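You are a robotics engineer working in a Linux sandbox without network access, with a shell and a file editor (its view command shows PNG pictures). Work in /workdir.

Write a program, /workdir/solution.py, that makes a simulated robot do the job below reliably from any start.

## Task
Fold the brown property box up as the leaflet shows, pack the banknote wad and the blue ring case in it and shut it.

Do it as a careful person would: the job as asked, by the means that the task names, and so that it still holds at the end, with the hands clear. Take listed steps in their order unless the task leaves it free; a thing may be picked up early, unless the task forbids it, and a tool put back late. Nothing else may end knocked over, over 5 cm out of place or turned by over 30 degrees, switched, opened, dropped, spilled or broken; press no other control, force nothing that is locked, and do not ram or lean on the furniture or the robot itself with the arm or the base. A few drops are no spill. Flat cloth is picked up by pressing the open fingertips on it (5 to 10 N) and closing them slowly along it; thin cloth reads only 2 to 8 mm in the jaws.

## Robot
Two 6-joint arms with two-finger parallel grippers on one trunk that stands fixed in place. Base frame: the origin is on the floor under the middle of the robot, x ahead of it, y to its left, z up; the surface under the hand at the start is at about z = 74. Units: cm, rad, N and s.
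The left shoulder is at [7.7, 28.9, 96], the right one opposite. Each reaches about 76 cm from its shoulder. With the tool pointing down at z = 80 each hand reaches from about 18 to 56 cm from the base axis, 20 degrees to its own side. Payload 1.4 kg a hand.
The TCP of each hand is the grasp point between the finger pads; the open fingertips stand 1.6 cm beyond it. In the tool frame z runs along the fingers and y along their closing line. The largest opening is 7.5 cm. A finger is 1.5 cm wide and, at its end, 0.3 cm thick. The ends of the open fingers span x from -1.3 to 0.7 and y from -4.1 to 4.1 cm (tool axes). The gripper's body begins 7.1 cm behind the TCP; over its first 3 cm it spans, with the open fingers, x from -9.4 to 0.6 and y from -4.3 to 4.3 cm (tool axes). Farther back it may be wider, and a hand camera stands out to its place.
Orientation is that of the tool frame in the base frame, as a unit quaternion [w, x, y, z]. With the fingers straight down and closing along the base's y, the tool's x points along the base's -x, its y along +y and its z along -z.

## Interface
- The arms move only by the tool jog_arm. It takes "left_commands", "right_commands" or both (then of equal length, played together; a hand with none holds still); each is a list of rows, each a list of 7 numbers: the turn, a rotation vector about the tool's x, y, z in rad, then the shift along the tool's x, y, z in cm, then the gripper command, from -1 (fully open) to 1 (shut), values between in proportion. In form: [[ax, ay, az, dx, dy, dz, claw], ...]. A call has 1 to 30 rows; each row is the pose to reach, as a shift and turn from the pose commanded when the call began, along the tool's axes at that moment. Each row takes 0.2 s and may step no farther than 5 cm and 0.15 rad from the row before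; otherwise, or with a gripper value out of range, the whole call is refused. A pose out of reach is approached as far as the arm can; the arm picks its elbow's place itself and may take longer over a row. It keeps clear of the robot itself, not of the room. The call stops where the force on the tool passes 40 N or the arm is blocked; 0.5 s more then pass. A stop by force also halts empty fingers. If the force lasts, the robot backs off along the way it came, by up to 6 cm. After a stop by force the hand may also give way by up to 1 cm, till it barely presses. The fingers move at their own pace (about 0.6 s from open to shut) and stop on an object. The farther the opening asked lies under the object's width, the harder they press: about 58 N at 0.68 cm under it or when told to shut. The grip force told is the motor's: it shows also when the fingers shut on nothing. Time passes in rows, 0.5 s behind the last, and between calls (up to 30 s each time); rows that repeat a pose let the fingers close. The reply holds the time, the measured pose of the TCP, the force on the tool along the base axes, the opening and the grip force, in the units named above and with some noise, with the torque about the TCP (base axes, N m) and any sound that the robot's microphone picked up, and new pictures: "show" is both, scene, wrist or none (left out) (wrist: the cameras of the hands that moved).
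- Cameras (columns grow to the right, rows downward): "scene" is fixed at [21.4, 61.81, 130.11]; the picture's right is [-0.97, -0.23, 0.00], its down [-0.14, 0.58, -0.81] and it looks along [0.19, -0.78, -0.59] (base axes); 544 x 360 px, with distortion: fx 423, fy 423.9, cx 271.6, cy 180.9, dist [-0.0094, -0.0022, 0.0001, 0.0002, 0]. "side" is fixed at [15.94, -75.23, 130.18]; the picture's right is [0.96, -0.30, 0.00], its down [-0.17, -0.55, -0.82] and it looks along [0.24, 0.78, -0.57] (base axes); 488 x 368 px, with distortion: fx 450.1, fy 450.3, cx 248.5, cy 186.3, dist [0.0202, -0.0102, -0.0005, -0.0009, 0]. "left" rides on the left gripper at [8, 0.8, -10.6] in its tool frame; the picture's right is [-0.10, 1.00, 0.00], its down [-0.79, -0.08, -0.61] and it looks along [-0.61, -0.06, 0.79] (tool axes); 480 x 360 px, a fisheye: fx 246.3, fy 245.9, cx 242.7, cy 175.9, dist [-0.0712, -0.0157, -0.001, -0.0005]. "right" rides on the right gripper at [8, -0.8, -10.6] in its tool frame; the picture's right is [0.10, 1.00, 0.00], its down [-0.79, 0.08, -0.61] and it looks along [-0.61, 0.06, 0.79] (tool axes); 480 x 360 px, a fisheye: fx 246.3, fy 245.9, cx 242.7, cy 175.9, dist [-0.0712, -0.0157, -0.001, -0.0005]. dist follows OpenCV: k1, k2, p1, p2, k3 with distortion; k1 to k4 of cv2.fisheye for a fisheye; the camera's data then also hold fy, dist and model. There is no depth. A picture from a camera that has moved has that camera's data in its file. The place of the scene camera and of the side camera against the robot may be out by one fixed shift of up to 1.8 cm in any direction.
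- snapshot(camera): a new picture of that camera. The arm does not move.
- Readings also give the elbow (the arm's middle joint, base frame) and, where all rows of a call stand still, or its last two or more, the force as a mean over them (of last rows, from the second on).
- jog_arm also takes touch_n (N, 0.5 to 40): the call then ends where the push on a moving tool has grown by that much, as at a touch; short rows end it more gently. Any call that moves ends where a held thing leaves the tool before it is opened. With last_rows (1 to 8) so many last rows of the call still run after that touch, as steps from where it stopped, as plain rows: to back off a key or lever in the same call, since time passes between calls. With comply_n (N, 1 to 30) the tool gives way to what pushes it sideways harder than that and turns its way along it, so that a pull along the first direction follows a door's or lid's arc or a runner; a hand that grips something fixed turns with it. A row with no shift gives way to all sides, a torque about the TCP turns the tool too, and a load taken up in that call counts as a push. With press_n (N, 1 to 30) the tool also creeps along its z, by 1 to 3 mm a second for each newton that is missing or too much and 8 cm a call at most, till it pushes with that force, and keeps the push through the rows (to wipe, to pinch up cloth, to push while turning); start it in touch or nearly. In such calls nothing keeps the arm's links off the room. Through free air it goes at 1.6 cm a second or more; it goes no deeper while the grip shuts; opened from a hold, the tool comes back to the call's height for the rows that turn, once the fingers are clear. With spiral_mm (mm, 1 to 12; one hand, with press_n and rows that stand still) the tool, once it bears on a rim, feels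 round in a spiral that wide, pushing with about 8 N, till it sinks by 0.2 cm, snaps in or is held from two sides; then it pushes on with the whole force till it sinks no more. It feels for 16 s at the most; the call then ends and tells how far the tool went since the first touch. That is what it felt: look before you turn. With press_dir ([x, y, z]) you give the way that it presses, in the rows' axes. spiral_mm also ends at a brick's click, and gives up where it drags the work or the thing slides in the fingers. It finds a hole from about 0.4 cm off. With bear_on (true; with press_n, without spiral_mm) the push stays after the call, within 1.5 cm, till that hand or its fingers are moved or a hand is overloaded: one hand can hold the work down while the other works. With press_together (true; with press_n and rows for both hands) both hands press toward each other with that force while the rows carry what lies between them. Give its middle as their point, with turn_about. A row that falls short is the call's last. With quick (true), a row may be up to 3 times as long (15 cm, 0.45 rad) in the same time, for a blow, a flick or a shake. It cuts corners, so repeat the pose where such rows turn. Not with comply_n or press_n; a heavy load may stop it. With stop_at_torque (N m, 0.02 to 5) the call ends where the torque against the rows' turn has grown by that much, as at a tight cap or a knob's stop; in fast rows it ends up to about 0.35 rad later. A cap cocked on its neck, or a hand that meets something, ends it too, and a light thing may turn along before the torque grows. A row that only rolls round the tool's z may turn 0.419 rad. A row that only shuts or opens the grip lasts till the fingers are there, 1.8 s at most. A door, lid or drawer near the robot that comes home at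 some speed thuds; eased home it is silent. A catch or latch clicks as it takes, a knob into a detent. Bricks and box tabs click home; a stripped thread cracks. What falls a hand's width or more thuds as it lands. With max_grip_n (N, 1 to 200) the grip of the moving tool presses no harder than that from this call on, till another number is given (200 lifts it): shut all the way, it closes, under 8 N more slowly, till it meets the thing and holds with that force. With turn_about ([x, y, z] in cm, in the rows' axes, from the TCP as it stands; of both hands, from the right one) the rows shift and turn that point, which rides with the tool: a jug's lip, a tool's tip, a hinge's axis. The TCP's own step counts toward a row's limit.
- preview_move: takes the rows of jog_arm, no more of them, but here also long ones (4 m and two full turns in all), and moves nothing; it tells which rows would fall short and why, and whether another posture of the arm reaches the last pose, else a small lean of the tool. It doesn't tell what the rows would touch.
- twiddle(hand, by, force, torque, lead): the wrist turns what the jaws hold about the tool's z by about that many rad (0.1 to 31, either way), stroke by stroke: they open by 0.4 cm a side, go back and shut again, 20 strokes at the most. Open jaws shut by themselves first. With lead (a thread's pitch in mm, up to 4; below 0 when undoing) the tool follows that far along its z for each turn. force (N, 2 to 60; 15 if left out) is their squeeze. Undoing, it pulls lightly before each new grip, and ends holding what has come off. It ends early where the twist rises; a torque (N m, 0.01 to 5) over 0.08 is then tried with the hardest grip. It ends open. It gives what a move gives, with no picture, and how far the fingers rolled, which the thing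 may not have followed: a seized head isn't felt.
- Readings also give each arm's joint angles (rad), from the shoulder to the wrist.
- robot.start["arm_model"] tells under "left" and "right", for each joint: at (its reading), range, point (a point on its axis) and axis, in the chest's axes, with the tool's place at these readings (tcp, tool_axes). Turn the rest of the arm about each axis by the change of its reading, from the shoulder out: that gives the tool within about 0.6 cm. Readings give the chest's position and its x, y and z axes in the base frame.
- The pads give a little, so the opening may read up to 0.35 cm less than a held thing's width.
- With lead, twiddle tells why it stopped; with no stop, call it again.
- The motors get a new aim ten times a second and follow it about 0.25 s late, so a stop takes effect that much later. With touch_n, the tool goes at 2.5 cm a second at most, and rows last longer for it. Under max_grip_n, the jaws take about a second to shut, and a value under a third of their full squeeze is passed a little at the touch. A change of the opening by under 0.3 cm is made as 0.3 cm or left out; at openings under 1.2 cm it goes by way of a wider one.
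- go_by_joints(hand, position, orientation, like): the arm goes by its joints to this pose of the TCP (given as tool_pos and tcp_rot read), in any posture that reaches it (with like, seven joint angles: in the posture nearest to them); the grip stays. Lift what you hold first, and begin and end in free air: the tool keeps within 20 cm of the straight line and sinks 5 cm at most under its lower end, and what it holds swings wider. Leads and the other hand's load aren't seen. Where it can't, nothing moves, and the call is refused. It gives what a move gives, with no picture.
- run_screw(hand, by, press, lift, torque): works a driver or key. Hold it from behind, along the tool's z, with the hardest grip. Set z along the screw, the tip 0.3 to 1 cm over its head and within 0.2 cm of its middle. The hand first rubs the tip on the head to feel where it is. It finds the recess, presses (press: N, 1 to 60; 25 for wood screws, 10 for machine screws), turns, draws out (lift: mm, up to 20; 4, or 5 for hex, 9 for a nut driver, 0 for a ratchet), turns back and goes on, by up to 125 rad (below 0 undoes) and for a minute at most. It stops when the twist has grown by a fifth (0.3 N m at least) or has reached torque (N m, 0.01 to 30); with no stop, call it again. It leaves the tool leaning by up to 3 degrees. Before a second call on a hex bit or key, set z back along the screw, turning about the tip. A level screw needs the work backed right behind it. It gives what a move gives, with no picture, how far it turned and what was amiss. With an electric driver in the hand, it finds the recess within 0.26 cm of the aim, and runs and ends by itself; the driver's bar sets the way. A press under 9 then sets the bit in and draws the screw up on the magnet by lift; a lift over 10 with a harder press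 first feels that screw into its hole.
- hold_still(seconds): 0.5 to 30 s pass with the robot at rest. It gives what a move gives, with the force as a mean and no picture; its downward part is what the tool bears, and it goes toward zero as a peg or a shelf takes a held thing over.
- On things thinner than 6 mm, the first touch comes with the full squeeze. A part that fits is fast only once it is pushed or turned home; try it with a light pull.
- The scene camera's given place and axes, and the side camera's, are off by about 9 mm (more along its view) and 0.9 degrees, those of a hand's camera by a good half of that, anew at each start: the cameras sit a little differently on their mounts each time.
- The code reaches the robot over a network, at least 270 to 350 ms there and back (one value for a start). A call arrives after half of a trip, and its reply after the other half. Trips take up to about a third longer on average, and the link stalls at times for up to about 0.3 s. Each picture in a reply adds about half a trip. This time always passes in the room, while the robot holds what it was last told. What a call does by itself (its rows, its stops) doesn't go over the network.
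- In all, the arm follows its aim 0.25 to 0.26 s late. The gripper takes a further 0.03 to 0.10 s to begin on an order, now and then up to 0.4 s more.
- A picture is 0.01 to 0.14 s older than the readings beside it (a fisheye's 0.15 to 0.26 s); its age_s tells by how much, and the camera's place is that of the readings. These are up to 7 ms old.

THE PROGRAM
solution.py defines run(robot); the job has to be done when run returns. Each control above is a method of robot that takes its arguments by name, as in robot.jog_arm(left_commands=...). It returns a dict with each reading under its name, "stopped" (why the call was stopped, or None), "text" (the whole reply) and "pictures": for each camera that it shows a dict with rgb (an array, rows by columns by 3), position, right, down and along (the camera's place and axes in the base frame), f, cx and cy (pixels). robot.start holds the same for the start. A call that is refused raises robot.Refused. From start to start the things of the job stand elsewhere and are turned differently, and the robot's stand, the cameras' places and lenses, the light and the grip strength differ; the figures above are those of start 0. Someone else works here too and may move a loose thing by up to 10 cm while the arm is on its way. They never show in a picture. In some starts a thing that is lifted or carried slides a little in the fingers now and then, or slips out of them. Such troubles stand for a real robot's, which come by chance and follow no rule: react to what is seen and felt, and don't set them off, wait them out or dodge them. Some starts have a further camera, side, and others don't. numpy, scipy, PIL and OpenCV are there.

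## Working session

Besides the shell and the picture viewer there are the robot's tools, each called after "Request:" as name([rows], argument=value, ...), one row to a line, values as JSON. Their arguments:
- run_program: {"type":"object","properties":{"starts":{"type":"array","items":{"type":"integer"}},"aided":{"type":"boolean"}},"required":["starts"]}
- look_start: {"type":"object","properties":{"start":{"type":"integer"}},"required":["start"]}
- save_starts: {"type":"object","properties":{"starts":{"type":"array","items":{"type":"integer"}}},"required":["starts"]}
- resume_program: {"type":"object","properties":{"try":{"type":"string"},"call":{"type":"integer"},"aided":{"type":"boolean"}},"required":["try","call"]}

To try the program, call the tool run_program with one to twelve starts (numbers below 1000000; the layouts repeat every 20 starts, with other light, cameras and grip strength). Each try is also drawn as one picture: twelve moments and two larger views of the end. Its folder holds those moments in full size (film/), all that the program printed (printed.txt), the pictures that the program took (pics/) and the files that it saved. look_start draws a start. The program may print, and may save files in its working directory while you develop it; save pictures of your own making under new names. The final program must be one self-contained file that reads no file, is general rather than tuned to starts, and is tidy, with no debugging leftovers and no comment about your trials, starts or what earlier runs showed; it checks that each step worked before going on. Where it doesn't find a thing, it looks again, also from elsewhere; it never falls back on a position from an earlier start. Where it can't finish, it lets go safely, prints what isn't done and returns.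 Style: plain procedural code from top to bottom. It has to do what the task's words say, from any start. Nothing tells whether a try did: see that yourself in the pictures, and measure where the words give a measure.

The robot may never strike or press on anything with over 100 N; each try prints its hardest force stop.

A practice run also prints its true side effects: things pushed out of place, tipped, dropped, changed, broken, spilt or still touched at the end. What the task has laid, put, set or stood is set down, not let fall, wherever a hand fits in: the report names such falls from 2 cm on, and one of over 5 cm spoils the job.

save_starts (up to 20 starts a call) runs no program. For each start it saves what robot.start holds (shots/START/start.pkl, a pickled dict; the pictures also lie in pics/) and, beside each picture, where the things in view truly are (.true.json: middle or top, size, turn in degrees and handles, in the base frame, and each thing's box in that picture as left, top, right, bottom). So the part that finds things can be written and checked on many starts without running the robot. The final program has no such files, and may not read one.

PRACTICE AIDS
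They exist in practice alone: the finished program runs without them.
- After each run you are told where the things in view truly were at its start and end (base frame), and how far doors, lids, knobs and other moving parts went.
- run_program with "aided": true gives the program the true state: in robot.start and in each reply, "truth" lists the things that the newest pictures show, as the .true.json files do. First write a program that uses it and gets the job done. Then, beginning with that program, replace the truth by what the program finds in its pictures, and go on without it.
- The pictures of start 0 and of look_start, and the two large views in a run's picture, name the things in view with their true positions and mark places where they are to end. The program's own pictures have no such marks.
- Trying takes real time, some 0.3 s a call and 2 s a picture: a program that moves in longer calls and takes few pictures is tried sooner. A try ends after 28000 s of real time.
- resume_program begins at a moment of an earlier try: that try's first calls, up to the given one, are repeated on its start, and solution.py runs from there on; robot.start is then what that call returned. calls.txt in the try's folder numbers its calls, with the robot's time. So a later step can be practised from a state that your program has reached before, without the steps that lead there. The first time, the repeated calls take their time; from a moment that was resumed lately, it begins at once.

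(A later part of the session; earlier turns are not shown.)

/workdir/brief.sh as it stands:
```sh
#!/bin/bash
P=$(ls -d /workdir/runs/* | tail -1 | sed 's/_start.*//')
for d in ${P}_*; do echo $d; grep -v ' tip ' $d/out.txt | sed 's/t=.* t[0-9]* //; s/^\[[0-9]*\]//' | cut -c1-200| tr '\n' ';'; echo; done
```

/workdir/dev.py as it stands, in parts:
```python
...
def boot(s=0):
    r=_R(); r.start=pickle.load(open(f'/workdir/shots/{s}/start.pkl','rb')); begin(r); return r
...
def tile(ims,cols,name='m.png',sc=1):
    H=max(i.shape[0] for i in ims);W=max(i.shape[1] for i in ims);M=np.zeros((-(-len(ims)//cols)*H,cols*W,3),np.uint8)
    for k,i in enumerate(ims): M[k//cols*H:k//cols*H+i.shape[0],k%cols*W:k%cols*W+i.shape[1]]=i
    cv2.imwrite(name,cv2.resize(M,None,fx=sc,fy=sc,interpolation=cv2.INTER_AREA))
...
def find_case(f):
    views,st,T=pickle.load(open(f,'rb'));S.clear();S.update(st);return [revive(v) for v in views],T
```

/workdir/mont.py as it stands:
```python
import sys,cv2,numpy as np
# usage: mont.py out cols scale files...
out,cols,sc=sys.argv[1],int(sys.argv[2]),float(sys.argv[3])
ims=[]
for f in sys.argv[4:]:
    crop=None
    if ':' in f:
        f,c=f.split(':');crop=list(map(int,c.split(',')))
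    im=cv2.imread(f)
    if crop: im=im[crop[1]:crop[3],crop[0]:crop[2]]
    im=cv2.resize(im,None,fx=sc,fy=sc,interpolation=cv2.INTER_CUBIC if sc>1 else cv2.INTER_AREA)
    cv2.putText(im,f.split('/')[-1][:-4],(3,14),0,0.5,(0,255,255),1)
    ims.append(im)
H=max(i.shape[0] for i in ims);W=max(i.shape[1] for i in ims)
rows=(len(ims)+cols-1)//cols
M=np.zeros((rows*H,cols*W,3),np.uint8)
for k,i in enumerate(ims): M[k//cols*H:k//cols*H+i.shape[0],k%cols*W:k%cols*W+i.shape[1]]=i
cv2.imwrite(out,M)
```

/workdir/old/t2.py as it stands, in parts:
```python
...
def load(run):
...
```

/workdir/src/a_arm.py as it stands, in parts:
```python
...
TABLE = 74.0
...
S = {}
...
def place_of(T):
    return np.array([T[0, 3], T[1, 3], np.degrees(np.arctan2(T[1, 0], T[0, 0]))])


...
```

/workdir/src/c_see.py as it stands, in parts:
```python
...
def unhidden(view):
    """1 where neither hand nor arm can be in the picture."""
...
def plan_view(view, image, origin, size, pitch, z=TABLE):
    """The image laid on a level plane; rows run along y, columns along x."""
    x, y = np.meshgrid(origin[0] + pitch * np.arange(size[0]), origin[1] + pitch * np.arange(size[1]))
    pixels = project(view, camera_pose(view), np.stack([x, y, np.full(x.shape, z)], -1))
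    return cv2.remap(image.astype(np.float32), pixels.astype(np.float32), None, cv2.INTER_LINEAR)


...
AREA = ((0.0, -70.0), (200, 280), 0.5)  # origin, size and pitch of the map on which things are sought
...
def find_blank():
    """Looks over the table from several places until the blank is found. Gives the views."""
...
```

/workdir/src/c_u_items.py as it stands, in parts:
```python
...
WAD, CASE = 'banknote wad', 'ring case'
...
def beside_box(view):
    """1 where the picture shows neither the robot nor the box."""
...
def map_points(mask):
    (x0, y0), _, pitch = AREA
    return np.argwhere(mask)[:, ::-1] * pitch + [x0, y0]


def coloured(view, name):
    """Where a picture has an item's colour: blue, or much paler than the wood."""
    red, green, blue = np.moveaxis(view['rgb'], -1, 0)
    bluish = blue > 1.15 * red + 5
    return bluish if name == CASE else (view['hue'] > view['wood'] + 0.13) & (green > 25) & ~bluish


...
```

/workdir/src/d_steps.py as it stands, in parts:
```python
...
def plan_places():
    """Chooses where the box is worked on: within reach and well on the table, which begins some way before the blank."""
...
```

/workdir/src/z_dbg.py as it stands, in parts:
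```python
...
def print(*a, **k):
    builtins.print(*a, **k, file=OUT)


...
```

```bash
cd /workdir && cat src/z_dbg.py; cat dev.py; cat dry.py | head -80
```

```text
import sys, pickle, io, builtins, base64, zlib, traceback, time
np.set_printoptions(precision=2, suppress=True, linewidth=220)
OUT = io.StringIO()
LOG = []
SHORT = {'front wall': 'front', 'back wall': 'back', 'lid': 'lid', 'tuck flap': 'tuck'}
for _s in HANDS:
    for _n, _k in (('outer wall', 'outer'), ('wall top', 'top'), ('inner wall', 'inner'), ('front ear', 'front ear'), ('back ear', 'back ear'), ('lid wing', 'wing')):
        SHORT[_s + ' ' + _n] = _s + ' ' + _k
TRUTH = {}
OLD = {}
CALL0 = [0]
SHOWN = {}
DONE = []
STOP = False
INJECT = []


def print(*a, **k):
    builtins.print(*a, **k, file=OUT)


def note(*a):
    print(f'[{CALL0[0] + len(LOG)}]', *[round(float(x), 2) if isinstance(x, (float, np.floating)) else x for x in a])


def true_fold():
    f = {SHORT[n[19:]]: t for n, t in TRUTH.items() if 'moves' in t}
    out = {k: t['now'] for k, t in f.items()}
    for k, t in f.items():
        if k.endswith('ear') and k.split()[1] not in out and TRUTH.get('brown property box', {}).get('tilt', 9) < 2:
            a = np.array(t['axis']) * SIDE[k.split()[0]]
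            out[k.split()[1]] = round(float(np.degrees(np.arctan2(abs(a[2]), np.sign(a[0]) * np.hypot(*a[:2])))), 1)
    return out


def abbr(k):
    return ''.join(w[0] for w in k.split()).upper() if ' ' in k else k


def rep(tag='', *hands):
    b = TRUTH.get('brown property box')
    s = tag
    if b:
        where = f" box {b['centre']} y{b['yaw'] + 90:.0f} t{b['tilt']} "
        s += (where if where != SHOWN.get('box') else ' ') + ' '.join(f'{abbr(k)}={v:.3g}' for k, v in sorted(true_fold().items()) if abs(v - SHOWN.get(k, 0)) > 0.8)
        SHOWN.update({k: v for k, v in true_fold().items() if abs(v - SHOWN.get(k, 0)) > 0.8}, box=where)
    for h in hands:
        s += f" | {h[0]} tip {tip(h)} err {tip(h) - apply(inv(S['box']), S['want'][h][0])} gap {gap_of(h)}"
    if s.strip() != 'see': note(s)


class Spy:
    def __init__(self, robot):
        self.robot, self.start, self.Refused = robot, robot.start, robot.Refused

    def __getattr__(self, name):
        def call(**k):
            r = getattr(self.robot, name)(**k)
            if r.get('truth'):
                if name != 'snapshot': OLD.update(TRUTH); TRUTH.clear()
                TRUTH.update({t['name']: t for t in r['truth']})
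            e = dict({a: b for a, b in r.items() if a != 'pictures'}, call=name, pics=list(r.get('pictures') or {}))
            if e['pics']:
                e['S'] = pickle.dumps({a: ({x: y for x, y in b.items() if x not in ('pictures', 'truth')} if a == 'now' else b) for a, b in S.items() if a not in ('robot', 'bright', 'views', 'heard')})
            LOG.append(e)
            if name != 'snapshot':
                extra = [l for l in r['text'].split('\n') if not l.startswith(('t:', 'left_', 'right_', 'chest', 'stops so far', 'left joints', 'right joints'))]
                if extra: note('>>', extra)
            return r
        return call


def checkpoint(step, args, unsure):
    name = '_'.join([step.__name__] + [a[0] for a in args]) if unsure is None else 'recover'
    rep('== before ' + name)
    if name == LAST or (unsure is not None and STOP): DONE.append(1)
    st = {a: b for a, b in S.items() if a not in ('robot', 'heard')}
    st['now'] = {a: b for a, b in S['now'].items() if a != 'pictures'}
    if S['studied']: st['bright'] = {}
    SHOWN[name] = SHOWN.get(name, 0) + 1
    pickle.dump((CALL0[0] + len(LOG), st), open(f'ck_{name}{SHOWN[name] if SHOWN[name] > 1 else ""}.pkl', 'wb'))
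    return bool(DONE)


def run(robot, real_run=run, real_begin=begin):
    global begin
    spy = Spy(robot)
    TRUTH.update({t['name']: t for t in robot.start.get('truth') or []})
    t0 = time.process_time()
    if RESUME:
        CALL0[0], st = pickle.loads(zlib.decompress(base64.b64decode(RESUME)))
        st.setdefault('clicked', {h for h in HANDS if st['fold'][h + ' inner'] > 70})
        begin = lambda robot: S.update(st, robot=spy)
    try:
        real_run(spy)
    except Exception:
        print(where(), repr(sys.exc_info()[1]))
    finally:
        rep(f'END cpu {time.process_time() - t0:.0f}')
        pickle.dump(LOG, open('log.pkl', 'wb'))
        open('out.txt', 'w').write(OUT.getvalue())


def true_box():
    b = TRUTH.get('brown property box')
    if b and b['tilt'] > 10:
        return np.r_[TRUTH['brown property box back wall']['pivot'][:2] - DEEP * S['box'][:2, 0], place_of(S['box'])[2] - S['gauge'][2]]
    A, B = ([np.zeros(2)], [b['centre'][:2]]) if b else ([], [])
    for n, p in (('left outer wall', (0, WIDE)), ('right outer wall', (0, -WIDE)), ('front wall', (-DEEP, 0)), ('back wall', (DEEP, 0))):
        if 'brown property box ' + n in TRUTH:
            A.append(p); B.append(TRUTH['brown property box ' + n]['pivot'][:2])
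    A, B = np.array(A) @ [1, 1j], np.array(B) @ [1, 1j]
    a = np.degrees(np.angle(np.vdot(A - A.mean(), B - B.mean())))
    if b: a = np.clip(a, b['yaw'] + 89.5, b['yaw'] + 90.5) if len(A) > 2 else b['yaw'] + 90
    c = B.mean() - np.exp(1j * np.radians(a)) * A.mean()
    return np.array([c.real, c.imag, a])


def item_error(name, place):
    t = TRUTH.get({WAD: WAD, CASE: 'blue ring case'}[name])
    m = 180 if name == WAD else 90
    return t and np.r_[place[:2] - t['centre'][:2], (place[2] - t['yaw'] + m / 2) % m - m / 2]


def judge(views, guess, doubt, state, spread, share):
    names = list(PANELS)
    shown = ' '.join(f'{abbr(n)}={state[3 + i]:.0f}~{spread[3 + i]:.0f}' for i, n in enumerate(names) if doubt[3 + i] > 4)
    true = None
    if 'brown property box' in TRUTH:
        S.setdefault('gauge', place_of(S['box']) - true_box())
        fold = {**true_fold(), 'floor': TRUTH['brown property box']['tilt']}
        true = np.r_[true_box() + S['gauge'], [fold.get(n, np.nan) for n in names]]
        e = np.nan_to_num(state - true)
        shown += f' err {e[:3]} ' + ' '.join(f'{abbr(n)}{e[3 + i]:+.0f}' for i, n in enumerate(names) if abs(e[3 + i]) > 6)
    LOG[-1]['fit'] = dict(guess=guess, doubt=doubt.copy(), state=state, true=true, count=len(views), by=sys._getframe(2).f_code.co_name)
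    if true is not None and (np.hypot(*e[:2]) > 1 or abs(e[2]) > 4 or np.abs(e[3:][doubt[3:] > 4]).max(initial=0) > 14):
        shown += ' WRONG'
    note(f'see q{share:.2f}', shown)
    return state, share


def where():
    return ' < '.join(f'{f.name}:{f.lineno}' for f in traceback.extract_tb(sys.exc_info()[2])[:0:-1])


def true_item(name):
    t = TRUTH.get({WAD: WAD, CASE: 'blue ring case'}[name])
    return t and (place_of(inv(on_table(*true_box())) @ on_table(*t['centre'][:2], t['yaw'])), t['centre'][2], t.get('tilt'))


def inject(tag, h):
    if tag in INJECT:
        INJECT.remove(tag)
        note('INJECT', tag)
        if tag == 'slide':
            p, R, _ = wanted(h); p[2] = GRASP; d = np.array([-1.0, 0, 1.45])
            go({h: [at(p, R), at(p, R, 6), at(p, R, 6), at(p + d, R, 6)]}, rest=3)
            go({h: [at(p + d, R)]}, rest=6)
            return
        if tag != 'over': raise Failed('injected')
        name, S['hold'][h] = S['hold'][h], None
        go({h: [at(*wanted(h)[:2], 6.5)]}, rest=3)
        go({h: [at(*wanted(h)[:2], 0)]}, rest=5)
        S['hold'][h] = name
        note('fell', true_item(name))


# offline helpers: from dev import *
import glob as _g, pickle, json, sys
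exec(''.join(open(f).read() for f in sorted(_g.glob('/workdir/src/[a-y]*.py'))))
np.set_printoptions(precision=2, suppress=True, linewidth=220)
def note(*a): print(*a)
def rep(*a): pass
class _R: pass
def boot(s=0):
    r=_R(); r.start=pickle.load(open(f'/workdir/shots/{s}/start.pkl','rb')); begin(r); return r
def margins(h,pt,opt=None,near=0):
    """joint room and clearances (arm, slab, table, hand, box)"""
    q,room=posture(h,pt); opt=opt or home(OTHER[h]);o=posture(OTHER[h],opt)[0];ob=obstacles()
    return np.r_[room,clearances(h,q,pt[2],[apply(tcp(opt),hand_points(OTHER[h],opt[2])),ob[(np.linalg.norm(ob-pt[0],axis=1)>near)&(ob[:,2]>TABLE+.5)|(np.arange(len(ob))==np.linalg.norm(ob-pt[0],axis=1).argmax())]],balls(OTHER[h],o))]
def draw(pts,fold,name=None,sc=9):
    """three orthographic views in the box frame"""
    Bi=inv(S['box']);po=panel_poses({**{k:0 for k in PANELS},**fold});ims=[]
    for a,b in ((-EY,EZ),(EX,EZ),(-EY,EX)):
        im=np.full((36*sc,52*sc,3),255,np.uint8);oy=32*sc if b is EZ else 19*sc
        px=lambda P:np.c_[26*sc+sc*P@a,oy-sc*P@b].round().astype(np.int32)
        for k,p in PANELS.items(): cv2.polylines(im,[px(apply(po[k],p[3]))],True,(0,110,170),1,cv2.LINE_AA)
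        for h,pt in pts.items():
            col=(200,0,0) if h=='left' else (0,130,0)
            for pc in hand_pieces(h,pt[2]): cv2.polylines(im,[cv2.convexHull(px(apply(Bi@tcp(pt),pc)))],True,col,1,cv2.LINE_AA)
            for x in np.c_[balls(h,posture(h,pt)[0])][9:13]: cv2.circle(im,tuple(map(int,px(apply(Bi,x[None,:3]))[0])),int(x[3]*sc),col,1,cv2.LINE_AA)
        if a is EX: cv2.polylines(im,[cv2.convexHull(px(apply(Bi,corners((0,16.7),(0,),(79.8,86.1)))))],True,(0,0,0),1)
        ims.append(im)
    o=np.hstack(ims)
    if name: cv2.imwrite(name,o)
    return o
def load_run(run):
    """the pictures of a dev run as (view, state, truth, file)"""
    S['balance']={};L=pickle.load(open(run+'/log.pkl','rb'));fs=sorted(f for f in _g.glob(run+'/pics/*.png') if '/000_' not in f);out=[]
    es=[(e,n) for e in L for n in sorted(e['pics'])]
    for (e,n),f in zip(es,fs[len(fs)-len(es):]):
        assert f.endswith(n+'.png'),(f,n)
        st=pickle.loads(e['S']);S.update(st);S.setdefault('balance',{});c=json.load(open(f[:-3]+'json'));c['rgb']=cv2.imread(f)[...,::-1]
        out.append((make_view(n,c),st,{t['name']:t for t in e.get('truth') or []},f))
    return out
def true_place(T):
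    b=T['brown property box'];c=np.array(b['centre'][:2]);a=b['yaw']+90
    l,r=T.get('brown property box left outer wall'),T.get('brown property box right outer wall')
    if l and r: d=np.array(l['pivot'])-r['pivot'];a=np.clip(np.degrees(np.arctan2(-d[0],d[1])),a-.5,a+.5)
    return np.r_[c,a]
exec(open('/workdir/src/z_dbg.py').read().split('def print')[0].replace('OUT = io','_OUT = io'))
def groups(run):
    """lists of pictures taken together: (views, state, truth, files)"""
    import glob
    run=sorted(glob.glob(f'/workdir/runs/{run}*'))[-1];out=[];last=None
    for v,st,T,f in load_run(run):
        t=st['now']['t']
        if t!=last: out.append(([],st,{},[]))
        out[-1][0].append(v);out[-1][2].update(T);out[-1][3].append(f);last=t
    return out
def overlay(view,shape,state,col=(0,255,0),im=None):
    im=np.ascontiguousarray(view['rgb'][...,::-1].astype(np.uint8)) if im is None else im
    for p in sight(view,view['pose'],shape,state)[1]: cv2.circle(im,tuple((p*4).round().astype(int)),4,col,-1,cv2.LINE_AA,2)
    return im
def tile(ims,cols,name='m.png',sc=1):
    H=max(i.shape[0] for i in ims);W=max(i.shape[1] for i in ims);M=np.zeros((-(-len(ims)//cols)*H,cols*W,3),np.uint8)
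    for k,i in enumerate(ims): M[k//cols*H:k//cols*H+i.shape[0],k%cols*W:k%cols*W+i.shape[1]]=i
    cv2.imwrite(name,cv2.resize(M,None,fx=sc,fy=sc,interpolation=cv2.INTER_AREA))
def revive(v):
    c=json.load(open(v['file'][:-3]+'json'));c['rgb']=cv2.imread(v['file'])[...,::-1]
    return {**make_view(v['name'],c),**v}
def find_case(f):
    views,st,T=pickle.load(open(f,'rb'));S.clear();S.update(st);return [revive(v) for v in views],T
#!/usr/bin/env python3
# kinematic dry run of src/*.py: dry.py start[,start..] [laststage]   (ALL=1 lists every move)
import sys,collections,glob,pickle,os,builtins
def one(start,last):
    G={'__name__':'sol','FIRST':None,'LAST':last,'RESUME':None};exec(compile(''.join(open(f).read() for f in sorted(glob.glob('/workdir/src/*.py'))),'solution.py','exec'),G);np=G['np'];S=G['S']
    worst={};rows=[0,0]
    def play(paths,**k):
        plans={h:G['commands'](h,p) for h,p in paths.items()}
        q={h:G['joints'](h) for h in G['HANDS']}
        f=sys._getframe(1);tr=[];rows[0]+=1;rows[1]+=len(next(iter(paths.values())))
        while f.f_code.co_name not in('run','work'):
            if f.f_code.co_name not in('go','swing','<lambda>','<listcomp>'): tr.append(f'{f.f_code.co_name}:{f.f_lineno}')
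            f=f.f_back
        qc={h:G['ik'](h,S['cmd'][h],q[h])[0] for h in q}
        if 'leaflet' in S: things,sur=G['obstacles'](),G['surroundings']()
        for i,row in enumerate(zip(*paths.values())):
            for h,pt in zip(paths,row):
                q[h],room=G['posture'](h,pt,q[h]);o=G['OTHER'][h]
                qc[h]=G['ik'](h,plans[h][i][0],qc[h])[0]
                if 'leaflet' not in S or i%2 and i<len(paths[h])-1: continue
                c=np.r_[room*10,G['clearances'](h,q[h],pt[2],[G['apply'](G['true_pose'](o,q[o]),G['hand_points'](o,S['want'][o][2])),things[np.linalg.norm(things-pt[0],axis=1)>5],sur],G['balls'](o,q[o]))]
                c[[1,2,4]]=np.minimum(c[[1,2,4]],G['clearances'](h,qc[h],pt[2],[G['apply'](G['true_pose'](o,qc[o]),G['hand_points'](o,S['want'][o][2]))],G['balls'](o,qc[o]))[[0,1,3]])
                if tr[0].split(':')[0] in('pick','put_aside','set_down','pack'): c[6]=9
                if not tr[0].startswith('travel'): c[5]=9
                key=h[0]+' '+'<'.join(tr[:3] if tr[0].startswith('travel') else tr[:2]);worst[key]=np.minimum(worst.get(key,c),c)
        for h in paths:
            S['want'][h]=paths[h][-1];S['cmd'][h]=plans[h][-1][0];S['way'][h]=np.zeros(6);S['torque'][h]=np.zeros(6)
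            j=np.zeros(7);j[G['LIVE']]=q[h];S['now'][h+'_joint angles']=j;S['now'][h+'_finger_gap']=paths[h][-1][2]
        S['clicked']|=set(paths) if tr[0].startswith('rock') else set()
    G['play']=play;G['checkpoint']=lambda s,a,u:(u is not None and not os.environ.get('INJECT')) or '_'.join([s.__name__]+[x[0] for x in a])==last
    exec(open('/workdir/dry_stubs.py').read(),G)
    class R: Refused=KeyError;hold_still=lambda **k:dict(S['now'],text='',pictures={})
    R.start=pickle.load(open(f'/workdir/shots/{start}/start.pkl','rb'))
    os.chdir('/tmp');G['run'](R);out=f'== {start} moves,rows {rows}\n'
    for k,c in worst.items():
        if os.environ.get('ALL') or c[0]<.3 or c[1]<0.8 or c[2]<0.8 or c[3]<-0.7 or c[4]<0.6 or c[5]<0.3 or c[6]<0.8: out+=f'{k} {c.round(1)}\n'
    return out+G['OUT'].getvalue()[-600:]
if __name__=='__main__':
    import multiprocessing as mp
    print('room*10,arm,slab,table,hand,box,things')
    for o in mp.Pool(2).starmap(one,[(int(s),(sys.argv[2:]+[None])[0]) for s in sys.argv[1].split(',')]): print(o.strip())
```

```bash
cd /workdir && export OMP_NUM_THREADS=1 OPENBLAS_NUM_THREADS=1 && cat > _t.py <<'E'
from dev import *
ims=[]
for r in ('083_start515','083_start535','083_start505'):
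    import glob
    f=sorted(glob.glob(f'runs/{r}/ck_park*.pkl'))[0]
    n,st=pickle.load(open(f,'rb'))
    im=np.full((500,400,3),255,np.uint8)
    px=lambda p:(int((p[0]-0)*4),int(250-p[1]*4))
    for p in st['leaflet']: cv2.circle(im,px(p),1,(0,0,200),-1)
    for k,p in st['items'].items(): cv2.circle(im,px(p),8,(200,0,0),1)
    cv2.circle(im,px(st['box'][:2,3]),8,(0,100,200),2)
    for x in range(0,100,10): cv2.line(im,px((x,-60)),px((x,60)),(220,220,220),1)
    ims.append(im)
    print(r,st['leaflet'][:-1].min(0),st['leaflet'][:-1].max(0),st['items'])
tile(ims,3,'m.png')
E
python3 _t.py; ls runs/083_start515/pics | head -20
```

```text
083_start515 [ 46. -70.] [99.5 50.5] {'banknote wad': array([38.29, 12.25,  7.84]), 'ring case': array([ 37.03, -39.87,   8.56])}
083_start535 [ 53.5 -70. ] [99.5 64.5] {'banknote wad': array([37.22, 12.16,  8.  ]), 'ring case': array([ 36.26, -39.92,   8.27])}
083_start505 [ 51. -70.] [99.5 66. ] {'banknote wad': array([ 33.47,  26.53, -62.4 ]), 'ring case': array([ 40.22, -33.43,  -4.47])}
000_left.json
000_left.png
000_right.json
000_right.png
000_scene.json
000_scene.png
000_side.json
000_side.png
002_scene.json
002_scene.png
003_right.json
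003_right.png
004_left.json
004_left.png
005_side.json
005_side.png
007_scene.json
007_scene.png
008_right.json
008_right.png
```

View /workdir/m.png

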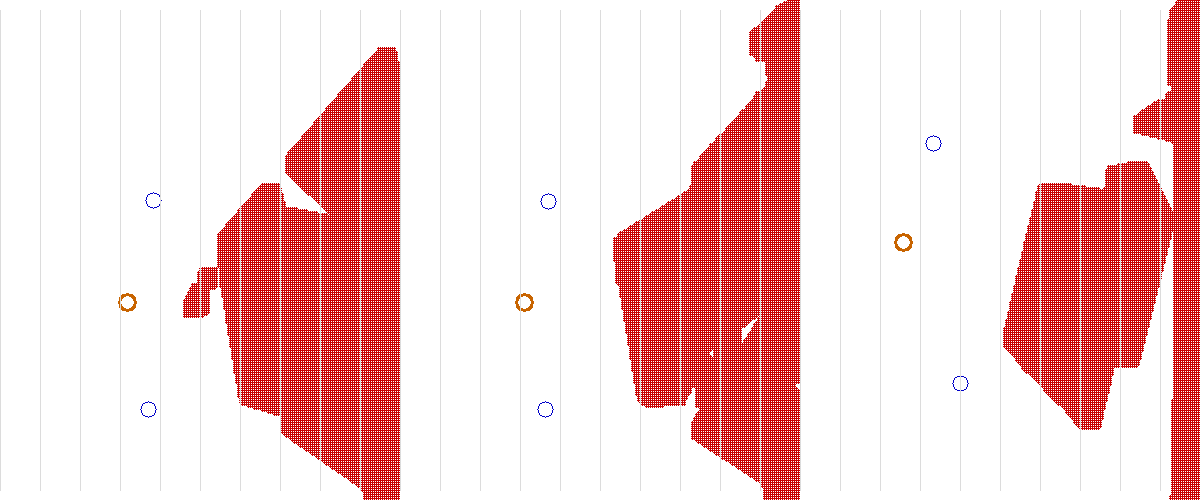

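```bash
cd /workdir && cat src/c_see.py
```

```text
# ---------------------------------------------------------------- the box

CARD = 0.15
DEEP, WIDE, HIGH = 4.86, 8.58, 5.0  # half depth, half width and height of the box
EAR, WING = 8.35, 7.8  # v of the creases of the ears and the lid's wings
LID = 9.47


def both_halves(half):
    return half + [(u, -v) for u, v in half[::-1] if v]


def list_panels():
    """name: (parent, point on the crease, its axis, outline), all on the flat blank."""
    panels = {
        'floor': (None, (DEEP, 0), EY, both_halves([(-DEEP, WIDE), (DEEP, WIDE)])),
        'front': ('floor', (-DEEP, 0), EY, both_halves([(-8.8, 0), (-9.1, 0.7), (-9.86, 1), (-9.86, EAR), (-DEEP, EAR)])),
        'back': ('floor', (DEEP, 0), -EY, both_halves([(DEEP, EAR), (9.86, EAR)])),
        'lid': ('back', (9.86, 0), -EY, both_halves([(9.86, WING), (19.33, WING)])),
        'tuck': ('lid', (19.33, 0), -EY, both_halves([(19.33, 7.35), (22.2, 7.35), (22.9, 7.15), (23.6, 6.5), (23.85, 5.7)]))}
    ear = [(5.1, EAR), (5.1, 12.4), (5.5, 12.8), (8.1, 12.8), (9.65, 10.2), (9.65, EAR)]
    wing = [(10.1, WING), (10.2, 8.5), (10.9, 9.75), (12.4, 11.05), (14.1, 12.0), (17.38, 12.0), (18.93, WING)]
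    for h in HANDS:
        s = SIDE[h]
        for name, parent, v, outline in [
                ('outer', 'floor', WIDE, [(-4.9, WIDE), (-4.9, 13.58), (4.9, 13.58), (4.9, WIDE)]),
                ('top', h + ' outer', 13.58, [(-4.62, 13.58), (-4.62, 14.05), (4.62, 14.05), (4.62, 13.58)]),
                ('inner', h + ' top', 14.05, [(-4.62, 14.05), (-4.33, 18.85), (4.33, 18.85), (4.62, 14.05)]),
                ('front ear', 'front', EAR, [(-u, v) for u, v in ear[::-1]]),
                ('back ear', 'back', EAR, ear),
                ('wing', 'lid', WING, wing)]:
            panels[f'{h} {name}'] = (parent, (0, s * v), s * EX, [(a, s * b) for a, b in outline[::int(s)]])
    return {name: (parent, np.r_[point, CARD], axis, np.c_[outline, np.full(len(outline), CARD / 2)])
            for name, (parent, point, axis, outline) in panels.items()}


PANELS = list_panels()


def panel_poses(fold):
    poses = {None: np.eye(4)}
    for name, (parent, point, axis, _) in PANELS.items():
        poses[name] = poses[parent] @ hinge(point, axis, np.radians(fold[name]))
    return poses


def rim(outline, spacing=0.4):
    """Points along a closed outline that runs clockwise, and the way it runs there."""
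    points, ways = [], []
    for a, b in zip(outline, np.roll(outline, -1, 0)):
        length = np.linalg.norm(b - a)
        if length > 1:
            for s in np.linspace(0.3, length - 0.3, int(length / spacing)):
                points.append(a + s * (b - a) / length)
                ways.append((b - a) / length)
    return np.array(points).reshape(-1, 3), np.array(ways).reshape(-1, 3)


def blank_rim():
    """The rim of the flat blank, where bare table lies beside it."""
    outlines = [panel[3] for panel in PANELS.values()]
    points, ways = (np.vstack(part) for part in zip(*map(rim, outlines)))
    free = [all(cv2.pointPolygonTest(o[:, :2].astype(np.float32), (u, v), False) < 0 for o in outlines)
            for u, v, _ in points + 0.5 * np.cross(EZ, ways)]
    return points[free] + CARD / 2 * EZ, ways[free]


BLANK_RIM = blank_rim()


# ---------------------------------------------------------------- pictures

def given_pose(picture):
    axes = np.array([picture['right'], picture['down'], picture['along']]).T
    return frame(Rotation.from_matrix(axes).as_matrix(), picture['position'])


def camera_pose(view, error=None, slip=None):
    name = view['name']
    slip = nudge((slip or S['slip'])[name])
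    if name not in HANDS:
        return view['given'] @ slip
    return true_pose(name, view['joints'][name], error) @ S['mount'][name] @ slip


def project(view, T, P):
    """Pixels of the points P in a camera at T; far off the picture for points it cannot see."""
    x, y, z = np.moveaxis((np.asarray(P, float) - T[:3, 3]) @ T[:3, :3], -1, 0)
    k = view['dist']
    r = np.hypot(x, y) + 1e-12
    angle = np.arctan2(r, z)
    if view['fisheye']:
        t2 = np.minimum(angle, 1.25) ** 2
        d = angle * (1 + t2 * (k[0] + t2 * (k[1] + t2 * (k[2] + t2 * k[3]))))
    else:
        d = np.tan(np.minimum(angle, 1.4))
        r2 = np.minimum(d * d, 1.0)
        d = d * (1 + r2 * (k[0] + r2 * (k[1] + r2 * k[4])))
    return np.stack([d * x / r, d * y / r], -1) * view['focal'] + view['centre']


def sample(image, pixels, order=1):
    return map_coordinates(image, [pixels[..., 1], pixels[..., 0]], order=order)


def make_view(name, picture):
    """A picture with its lens, the robot's posture, its hue (higher on card than on wood) and where that is warm."""
    rgb = cv2.GaussianBlur(np.asarray(picture['rgb'], np.float32), (0, 0), 0.7)
    red, green, blue = np.moveaxis(rgb, -1, 0)
    hue = (green - blue / 2) / (np.abs(red - blue / 2) + 3)
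    warm = (red - blue > 25) & (red - blue > 0.17 * red)
    return dict(name=name, given=given_pose(picture), fisheye=picture.get('model') == 'fisheye',
                dist=np.r_[picture.get('dist', []), np.zeros(5)], centre=np.array([picture['cx'], picture['cy']]),
                focal=np.array([picture['f'], picture.get('fy', picture['f'])]),
                joints={h: joints(h) for h in HANDS}, gaps={h: gap_of(h) for h in HANDS}, rgb=rgb, hue=hue,
                wood=np.percentile(np.r_[hue[warm & (hue > 0.4)], 0.6], 40),
                warm=cv2.erode(warm.astype(np.uint8), np.ones((3, 3))))


def look(*names):
    return [make_view(name, S['robot'].snapshot(camera=name)['pictures'][name]) for name in names]


def unhidden(view):
    """1 where neither hand nor arm can be in the picture."""
    T = camera_pose(view)
    mask = np.ones(view['hue'].shape, np.uint8)
    for h in HANDS:
        pose, points = true_pose(h, view['joints'][h]), apply(stand(h, S['error'][h]), chain(h, view['joints'][h])[2])
        pieces = [apply(pose, piece) for piece in hand_pieces(h, view['gaps'][h])]
        if h == view['name']:
            pieces = pieces[:-2]
        else:
            ball = corners(*[(-3.2, 3.2)] * 3)
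            pieces += [np.vstack([a + ball, b + ball]) for a, b in zip(points[1:4], points[2:5])]
            pieces.append(apply(pose, corners((-1, 8), (-1, 1), (-15, -12))))
        for piece in pieces:
            pixels = project(view, T, piece)
            if ((piece - T[:3, 3]) @ T[:3, 2]).min() > 0.5:
                cv2.fillConvexPoly(mask, cv2.convexHull(pixels.round().astype(np.int32)), 0)
    return cv2.erode(mask, np.ones((7, 7)))


def plan_view(view, image, origin, size, pitch, z=TABLE):
    """The image laid on a level plane; rows run along y, columns along x."""
    x, y = np.meshgrid(origin[0] + pitch * np.arange(size[0]), origin[1] + pitch * np.arange(size[1]))
    pixels = project(view, camera_pose(view), np.stack([x, y, np.full(x.shape, z)], -1))
    return cv2.remap(image.astype(np.float32), pixels.astype(np.float32), None, cv2.INTER_LINEAR)


# ---------------------------------------------------------------- the flat blank, which also calibrates the arms

AREA = ((0.0, -70.0), (200, 280), 0.5)  # origin, size and pitch of the map on which things are sought
SURVEY = [(30, 20, 5, 0), (37, 22, 30, 5), (37, 34, 25, -15), (34, 13, 20, 0)]  # x, y, pitch and yaw of the hands


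def usable(view):
    """1 where the picture may show wood or card."""
    red, _, blue = np.moveaxis(view['rgb'], -1, 0)
    return cv2.erode(((red > 35) & (red > blue + 10) | (red > 200)).astype(np.uint8), np.ones((5, 5))) * unhidden(view)


def card_map(view):
    """A map of the table whose sum over any area is the length of that area's rim at which wood gives way to card."""
    hue = plan_view(view, view['hue'], *AREA)
    valid = (plan_view(view, usable(view), *AREA) > 0.99) & (hue > 0.4)
    valid = cv2.erode(valid.astype(np.uint8), np.ones((5, 5)))
    slope = np.array(np.gradient(cv2.GaussianBlur(np.clip(hue, 0.4, 1), (0, 0), 1.5)))
    dy, dx = slope / np.hypot(np.hypot(*slope), 0.015) * valid
    return -np.gradient(dy, axis=0) - np.gradient(dx, axis=1)


def match_blank(cards, angles, near=None):
    """How well (up to 1) the blank's rim fits these maps, which may disagree a little, and at what place (x, y, degrees)."""
    (x0, y0), _, pitch = AREA
    best = (-np.inf, None)
    for angle in angles:
        shape = np.zeros((121, 121), np.float32)
        for panel in PANELS.values():
            cv2.fillPoly(shape, [((panel[3] @ turn(EZ, angle).T)[:, :2] / pitch + 60).round().astype(np.int32)], 1)
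        shape /= np.hypot(*np.gradient(shape)).sum()
        scores = [cv2.filter2D(card, -1, shape, borderType=cv2.BORDER_CONSTANT) for card in cards]
        score = np.mean([0.9 * cv2.dilate(one, np.ones((11, 11))) + 0.1 * one for one in scores], axis=0)
        y, x = np.indices(score.shape) * pitch + np.array([y0, x0])[:, None, None]
        if near is not None:
            score[np.hypot(x - near[0], y - near[1]) > 12] = -np.inf
        k = np.unravel_index(score.argmax(), score.shape)
        if score[k] > best[0]:
            best = (score[k], np.array([x[k], y[k], angle]))
    return best


def rim_edges(view, T, mask, span):
    """For the rim's points: the nearby step from card to wood, the normal in the picture, whether one is found."""
    points, ways = BLANK_RIM
    pixels = project(view, T, points)
    along = unit(project(view, T, points + 0.01 * ways) - pixels)
    normals = np.c_[along[:, 1], -along[:, 0]]
    steps = np.arange(-span - 2, span + 2.1, 0.5)
    lines = pixels[:, None] + steps[None, :, None] * normals[:, None]
    hue = sample(view['hue'], lines)
    drop = (hue[:, :-4] - hue[:, 4:]) * sample(mask, lines, 0)[:, 2:-2]
    i, k = np.arange(len(points)), drop[:, 1:-1].argmax(1) + 1
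    before, peak, after = drop[i, k - 1], drop[i, k], drop[i, k + 1]
    found = (peak > 0.03) & (before > 0) & (after > 0) & (hue[i, k + 4] > 0.35)
    shift = steps[k + 2] + 0.25 * np.clip((after - before) / (2 * peak - before - after + 1e-9), -1, 1)
    return pixels + shift[:, None] * normals, normals, found


def fit_blank(view, T, spans):
    """The camera's pose in the blank's frame, with its weights, or None where the rim is not seen well."""
    mask = usable(view)
    for span in spans:
        edges, normals, found = rim_edges(view, T, mask, span)
        if found.sum() < 60:
            return None

        def misfit(x):
            off = ((project(view, T @ nudge(x), BLANK_RIM[0][found]) - edges[found]) * normals[found]).sum(1)
            return np.r_[off, 0.1 * x]
        fit = least_squares(misfit, np.zeros(6), loss='cauchy', f_scale=span / 5, max_nfev=20)
        T = T @ nudge(fit.x)
    close = np.abs(fit.fun[:-6]) < 1.0
    if close.sum() < 60 or close.mean() < 0.7:
        return None
    spread = 1.5 * np.linalg.inv(fit.jac.T @ fit.jac) + np.diag([0.1] * 3 + [0.05] * 3) ** 2
    return T, np.linalg.cholesky(np.linalg.inv(spread)).T


def note_fingertips(view):
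    """Finds the open fingertips, dark against the brightest background that the hand's camera has had."""
    h = view['name']
    bright = S['bright'][h] = np.maximum(S['bright'].get(h, 0), view['rgb'][..., 0])
    S['tips'][h] = []
    for s in (1, -1):
        point = np.array([0.6, s * 3.9, 1.52])
        x, y = project(view, S['mount'][h], point).round().astype(int)
        patch = cv2.resize(bright[y - 28:y + 28, x - 28:x + 28], None, fx=4, fy=4, interpolation=cv2.INTER_LINEAR)
        dark, light = np.percentile(patch, [2, 70])
        count, labels = cv2.connectedComponents((patch < (dark + light) / 2).astype(np.uint8))
        rows, columns = np.nonzero(labels == np.bincount(labels[-1], minlength=2)[1:].argmax() + 1)
        if count > 1 and dark < 0.65 * light and rows.min() > 8 and np.ptp(columns[rows < rows.min() + 20]) < 48:
            apex = np.array([columns[rows < rows.min() + 6].mean(), rows.min()])
            S['tips'][h].append((point, (apex + 0.5) / 4 - 0.5 + [x - 28, y - 28]))


def calibrate():
    """Fits the arms' errors, the cameras' mounts and the blank's places to all the views of the flat blank."""
    names = list(S['slip'])
    lens = {view['name']: view for view in S['views']}
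    spread = np.concatenate([[0.5, 0.6, 0.7, 2.5, 2.5, 2.5, 0.5, 0.5, 0.3, 1, 1, 0.5]] * 2
                            + [[0.35] * 6 if name in HANDS else [0.7] * 3 + [1.2] * 3 for name in names])

    def unpack(x):
        errors, slips, places = np.split(x, [24, len(spread)])
        return dict(zip(HANDS, errors.reshape(2, 12))), dict(zip(names, slips.reshape(-1, 6))), list(places.reshape(-1, 3))

    def misfit(x):
        error, slip, places = unpack(x)
        parts = [0.7 * x[:len(spread)] / spread]
        for view in S['views']:
            D = inv(on_table(*places[view['place']]) @ view['fit']) @ camera_pose(view, error, slip)
            parts.append(view['weights'] @ np.r_[np.degrees(cv2.Rodrigues(D[:3, :3])[0][:, 0]), D[:3, 3]])
        for h in sorted(set(S['tips']) & set(lens)):
            parts += [(project(lens[h], S['mount'][h] @ nudge(slip[h]), point) - pixel) / 0.7 for point, pixel in S['tips'][h]]
        return np.concatenate(parts)
    x = np.concatenate([S['error'][h] for h in HANDS] + [S['slip'][name] for name in names] + S['places'])
    fit = least_squares(misfit, x, loss='soft_l1', f_scale=2, max_nfev=20, ftol=1e-3)
    postures = {h: posture(h, S['want'][h], joints(h))[0] for h in HANDS}
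    S['error'], S['slip'], S['places'] = unpack(fit.x)
    S['box'] = on_table(*S['places'][-1])
    for h in HANDS:
        S['want'][h] = waypoint(true_pose(h, postures[h]), S['want'][h][2])
    note('calibrate', len(S['views']), np.sqrt(np.mean(fit.fun ** 2)), S['places'][-1], {h: len(t) for h, t in S['tips'].items()})


def add_view(view, tolerance=2.0):
    """Fits the flat blank in a view and keeps the result for calibrate(). Farther off than the tolerance, it has moved."""
    place = S['places'][-1]
    spans = np.maximum(3, (1.0 if view['name'] in HANDS else 0.5) * np.array([24, 16, 10, 6, 4, 3]))
    if view['name'] in HANDS and view['gaps'][view['name']] > OPEN - 0.1:
        note_fingertips(view)
    fit = tolerance <= 2 and fit_blank(view, inv(on_table(*place)) @ camera_pose(view), spans)
    if not fit:
        rough = match_blank([card_map(view)], place[2] + np.arange(-36, 37, 3), place)[1]
        fit = fit_blank(view, inv(on_table(*rough)) @ camera_pose(view), spans)
    if not fit:
        return False
    seen = camera_pose(view) @ inv(fit[0])
    if abs(seen[2, 3] - TABLE) > 3.5:
        return False
    if np.linalg.norm(place_of(inv(seen) @ on_table(*place)) * [1, 1, 0.25]) > tolerance:
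        note('BLANK MOVED', place, place_of(seen))
        S['places'].append(place_of(seen))
        S['box'] = on_table(*place_of(seen))
    kept = {key: value for key, value in view.items() if key not in ('rgb', 'hue', 'warm')}
    S['views'].append(dict(kept, fit=fit[0], weights=fit[1], place=len(S['places']) - 1))
    return True


def survey(k):
    """Pictures of the table from all cameras, with the hands at the k-th place to look from."""
    x, y, pitch, yaw = SURVEY[k]
    points = {h: at([x, SIDE[h] * y, TABLE + 22], grip(h, 'near', 0, pitch, yaw), OPEN, base=np.eye(4)) for h in HANDS}
    if 'leaflet' in S:
        for h in HANDS:
            travel(h, points[h], rest=2)
    else:
        swing({h: [points[h]] for h in HANDS}, rest=2)
    return look(*S['slip'])


def find_blank():
    """Looks over the table from several places until the blank is found. Gives the views."""
    views = [make_view(name, picture) for name, picture in S['now']['pictures'].items()] + survey(0)
    for k in range(1, len(SURVEY)):
        views += survey(k)
        score, place = match_blank([card_map(view) for view in views], range(-180, 180, 5))
        note('blank', score, place)
        S['places'], S['views'] = [place], []
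        if score > 0.2 and sum([add_view(view, 9) for view in views]) >= 3:
            calibrate()
            return views
    raise Failed('the flat box was not found')


def study_blank(poses):
    """Views the flat blank from several poses of each hand and calibrates on them."""
    for h in HANDS:
        mirror = np.array([1, SIDE[h], 1])
        travel(OTHER[h], home(OTHER[h]))
        for p, z, x in poses:
            point = at(p * mirror, aim(z * mirror, x * mirror), OPEN, base=frame(p=S['box'][:3, 3]))
            if roomy(h, point):
                travel(h, point, rest=2)
                add_view(look(h)[0])
    calibrate()
```

```bash
cd /workdir && python3 mont.py m.png 4 0.7 runs/083_start515/pics/000_*.png runs/083_start515/pics/00[2-5]_*.png; cat dry_stubs.py; cat tfind.py | head -40; ls cache | head; ls cache/* | wc -l
```

```text
import os
_note=note
def note(*a):
    if a[0] in os.environ.get('N','tight route').split(','): _note(*a)
def rep(*a): pass
def look(*a): return []
def trace_edges(v,m=1,_f=trace_edges): return v and _f(v)
def felt(h): return np.array([0,-5.*SIDE[h],0])
_av,_fb,_fi,_fs,_cal=add_view,find_blank,find_item,fit_shape,calibrate
def add_view(v,t=2): return (_av(v,t) or True) if v else True
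def plan_places(_f=plan_places):
    global look,fit_item,find_item,fit_shape,calibrate
    _f()
    look=lambda *a:[None]
    fit_item=lambda v,n,p:(1,S['items'][n])
    find_item=lambda *a:None
    fit_shape=lambda v,s,g,d:(g,0*g,1)
    def calibrate(): S['box']=on_table(*S['places'][-1])
def study_blank(p,_f=study_blank):
    global look
    look=lambda *a:[None];_f(p)
def judge(v,g,d,s,sp,q): return s,q
def true_item(n): return 0
INJECT+=os.environ.get('INJECT','').split()
def gap_of(h):
    g=S['now'][h+'_finger_gap'];c=sys._getframe(1)
    return c.f_locals['width'] if c.f_code.co_name=='pick' else 5 if c.f_code.co_name=='carry' else 0.8 if c.f_code.co_name=='rock_wall' else max(g,0.14)
from dev import *
import dev,glob,multiprocessing as mp
def one(f):
    out=[];dev.note=lambda *a:None;dev.item_error=lambda *a:0
    if 'cache' in f: views,T=find_case(f)
    else:
        r=boot(int(f.split('/')[1]));dev.survey=lambda k:[]
        T={t['name']:t for g in glob.glob(f+'/pics/*.true.json') for t in (lambda j:j if isinstance(j,list) else j['things'])(json.load(open(g)))}
        try: views=find_blank()
        except Failed: return f+' no blank '+str(len(S['views']))+str(list(r.start['pictures']))
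    off=place_of(S['box'])[:2]-T['brown property box']['centre'][:2]
    find_leaflet(views);views=[trace_edges(v) for v in views];s=f'{f[-14:]:15} leaf {S["leaflet"][:,0].min():.0f}'
    for name,key in ((WAD,WAD),(CASE,'blue ring case')):
        fits=[fit_item(views,name,p)+(c,) for p,c in patches(views,name)]
        s+=' | '+' '.join(f'{sc:.2f}/{ps:.2f}'+('*' if key in T and np.hypot(*pl[:2]-off-T[key]['centre'][:2])<1.5 else str(pl[:2].round().astype(int)) if sc>.84 else '') for sc,pl,ps in fits[:2])
    return s
if __name__=='__main__':
    for o in mp.Pool(2).imap(one,[f for a in sys.argv[1:] for f in sorted(glob.glob(a))]): print(o,flush=True)
find_069_start1.pkl
find_069_start13.pkl
find_069_start15.pkl
find_069_start2.pkl
find_069_start5.pkl
find_069_start7.pkl
find_071_start0.pkl
find_071_start12.pkl
find_071_start15.pkl
find_071_start16.pkl
55
```

View /workdir/m.png

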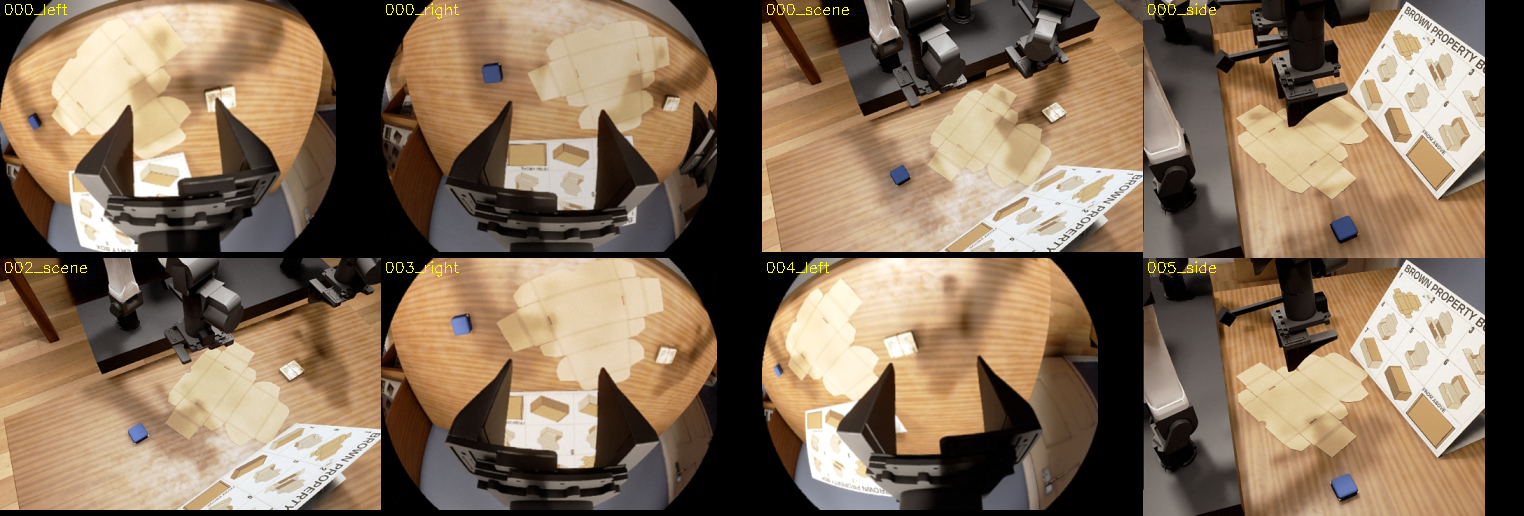

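```bash
cd /workdir && cat mkfind.py; ls cache | sed 's/_start.*//' | uniq -c; nproc; ls shots | wc -l
```

```text
# caches the views and state with which each run sought the items: cache/find_RUN.pkl
from dev import *
import glob,os
os.makedirs('cache',exist_ok=True)
for run in sorted(glob.glob('runs/*')):
    name=run.split('/')[1]
    if name<'069' or name.startswith('070') or os.path.exists(f'cache/find_{name}.pkl') or not os.path.exists(run+'/log.pkl'): continue
    L=pickle.load(open(run+'/log.pkl','rb'))
    if not os.path.exists(run+'/pics/000_left.png'): continue
    first=[i for i,e in enumerate(L) if 'S' in e and 'leaflet' in pickle.loads(e['S'])]
    if not first or first[0]<5: continue
    views=[];T={}
    for i,e in enumerate(L[:first[0]]):
        for n in e['pics']:
            f=f'{run}/pics/{i+1:03d}_{n}.png';S.update(pickle.loads(e['S']));c=json.load(open(f[:-3]+'json'));c['rgb']=cv2.imread(f)[...,::-1]
            v=make_view(n,c);views.append({**{k:x for k,x in v.items() if k not in('rgb','hue','warm')},'file':f})
        T.update({t['name']:t for t in e.get('truth') or []})
    for e in L[:60]:
        for t in e.get('truth') or []: T.setdefault(t['name'],t)
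    pickle.dump((views,pickle.loads(L[first[0]]['S']),T),open(f'cache/find_{name}.pkl','wb'));print(name,len(views),[k for k in T if 'box' not in k or 'leaf' in k])
      6 find_069
      8 find_071
      6 find_072
      8 fit_071
      6 fit_072
      6 item_069
      1 item_070
      8 item_071
      6 item_072
2
40
```

```bash
cd /workdir && export OMP_NUM_THREADS=1 OPENBLAS_NUM_THREADS=1 && time python3 mkfind.py | cut -c1-40 | tr '\n' ';' | cut -c1-1500; ls cache | grep -c find
```

```text
081_start1006 8 ['banknote wad', 'blue r;081_start1015 8 ['banknote wad', 'blue r;081_start400 8 ['banknote wad', 'blue ri;081_start403 8 ['banknote wad', 'blue ri;081_start405 8 ['banknote wad', 'blue ri;081_start409 8 ['banknote wad', 'blue ri;081_start412 8 ['banknote wad', 'blue ri;081_start413 8 ['banknote wad', 'blue ri;081_start415 8 ['banknote wad', 'blue ri;081_start416 8 ['banknote wad', 'blue ri;081_start419 8 ['banknote wad', 'blue ri;081_start435 8 ['banknote wad', 'blue ri;083_start502 8 ['banknote wad', 'blue ri;083_start503 8 ['banknote wad', 'blue ri;083_start505 8 ['banknote wad', 'blue ri;083_start507 8 ['banknote wad', 'blue ri;083_start510 8 ['banknote wad', 'blue ri;083_start511 8 ['banknote wad', 'blue ri;083_start515 8 ['banknote wad', 'blue ri;083_start535 8 ['banknote wad', 'blue ri;
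40
real	0m5.757s
user	0m4.406s
sys	0m0.874s
```

```bash
cd /workdir && export OMP_NUM_THREADS=1 OPENBLAS_NUM_THREADS=1 && cat > tleaf.py <<'E'
from dev import *
import dev,glob,multiprocessing as mp
def new_leaflet(views):
    votes = np.zeros((2,) + AREA[1][::-1], np.float32)
    for view in views:
        red, green, blue = np.moveaxis(view['rgb'], -1, 0)
        white = coloured(view, WAD) & (blue > 0.75 * red) & (green > 0.8 * np.average(green, weights=view['warm'] + 1e-6))
        sheet = (plan_view(view, white * beside_box(view), *AREA, TABLE + 0.5) > 0.5).astype(np.uint8)
        outlines, sheet = cv2.findContours(sheet, cv2.RETR_EXTERNAL, cv2.CHAIN_APPROX_SIMPLE)[0], 0 * sheet
        for outline in outlines:
            if cv2.contourArea(outline) * AREA[2] ** 2 > 80:
                cv2.fillConvexPoly(sheet, cv2.convexHull(outline), 1)
        votes += [sheet, plan_view(view, view['warm'] * unhidden(view), *AREA, TABLE + 0.5) * (1 - sheet)]
    points = map_points(cv2.morphologyEx((votes[0] > votes[1]).astype(np.uint8), cv2.MORPH_OPEN, np.ones((9, 9))))
    S['leaflet'] = np.vstack([points[points[:, 0] > S['box'][0, 3] + 10], [200, 0]])
def one(f):
    dev.note=lambda *a:None;dev.item_error=lambda *a:0
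    if 'cache' in f: views,T=find_case(f);n=int(f.split('start')[1][:-4])
    else:
        n=int(f.split('/')[1]);r=boot(n);dev.survey=lambda k:[]
        try: views=find_blank()
        except Failed: return n%20,f+' no blank',None
    s=f'{f[-18:]:19}';im=np.full((280,200,3),255,np.uint8)
    for fn,ch in ((find_leaflet,0),(new_leaflet,2)):
        fn(views);plan_places();s+=f" | {place_of(S['flat'])[:2]} {place_of(S['upright'])[:2]}"
        P=((S['leaflet'][:-1]+[0,70])*2).astype(int);im[279-P[:,1],P[:,0],ch]=0;im[279-P[:,1],P[:,0],1]=0
    cv2.putText(im,str(n),(2,14),0,.5,(0,0,0));cv2.line(im,(100,0),(100,280),(0,160,0))
    return n%20,s,im[40:240,40:]
if __name__=='__main__':
    R=sorted(mp.Pool(2).map(one,[f for a in sys.argv[1:] for f in sorted(glob.glob(a))]),key=lambda r:r[:2])
    for r in R: print(*r[:2])
    ims=[]
    for r in R:
        if r[2] is not None: im=r[2].copy();cv2.putText(im,r[1].split()[0][-8:],(2,14),0,.45,(0,0,0));ims.append(im)
    tile(ims,10,'m.png')
E
time python3 tleaf.py 'cache/find*'
```

```text
multiprocessing.pool.RemoteTraceback: 
"""
Traceback (most recent call last):
  File "/workdir/tleaf.py", line 18, in one
    if 'cache' in f: views,T=find_case(f);n=int(f.split('start')[1][:-4])
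                             ~~~~~~~~~^^^
  File "/workdir/dev.py", line 66, in find_case
    views,st,T=pickle.load(open(f,'rb'));S.clear();S.update(st);return [revive(v) for v in views],T
                                                                        ~~~~~~^^^
  File "/workdir/dev.py", line 63, in revive
    c=json.load(open(v['file'][:-3]+'json'));c['rgb']=cv2.imread(v['file'])[...,::-1]
                ~~~~^^^^^^^^^^^^^^^^^^^^^^^
FileNotFoundError: [Errno 2] No such file or directory: 'runs/069_start1/pics/002_scene.json'
"""

The above exception was the direct cause of the following exception:

Traceback (most recent call last):
  File "/workdir/tleaf.py", line 30, in <module>
    R=sorted(mp.Pool(2).map(one,[f for a in sys.argv[1:] for f in sorted(glob.glob(a))]),key=lambda r:r[:2])
             ~~~~~~~~~~~~~~^^^^^^^^^^^^^^^^^^^^^^^^^^^^^^^^^^^^^^^^^^^^^^^^^^^^^^^^^^^^^
FileNotFoundError: [Errno 2] No such file or directory: 'runs/069_start1/pics/002_scene.json'

real	0m3.505s
user	0m5.518s
sys	0m0.853s
```

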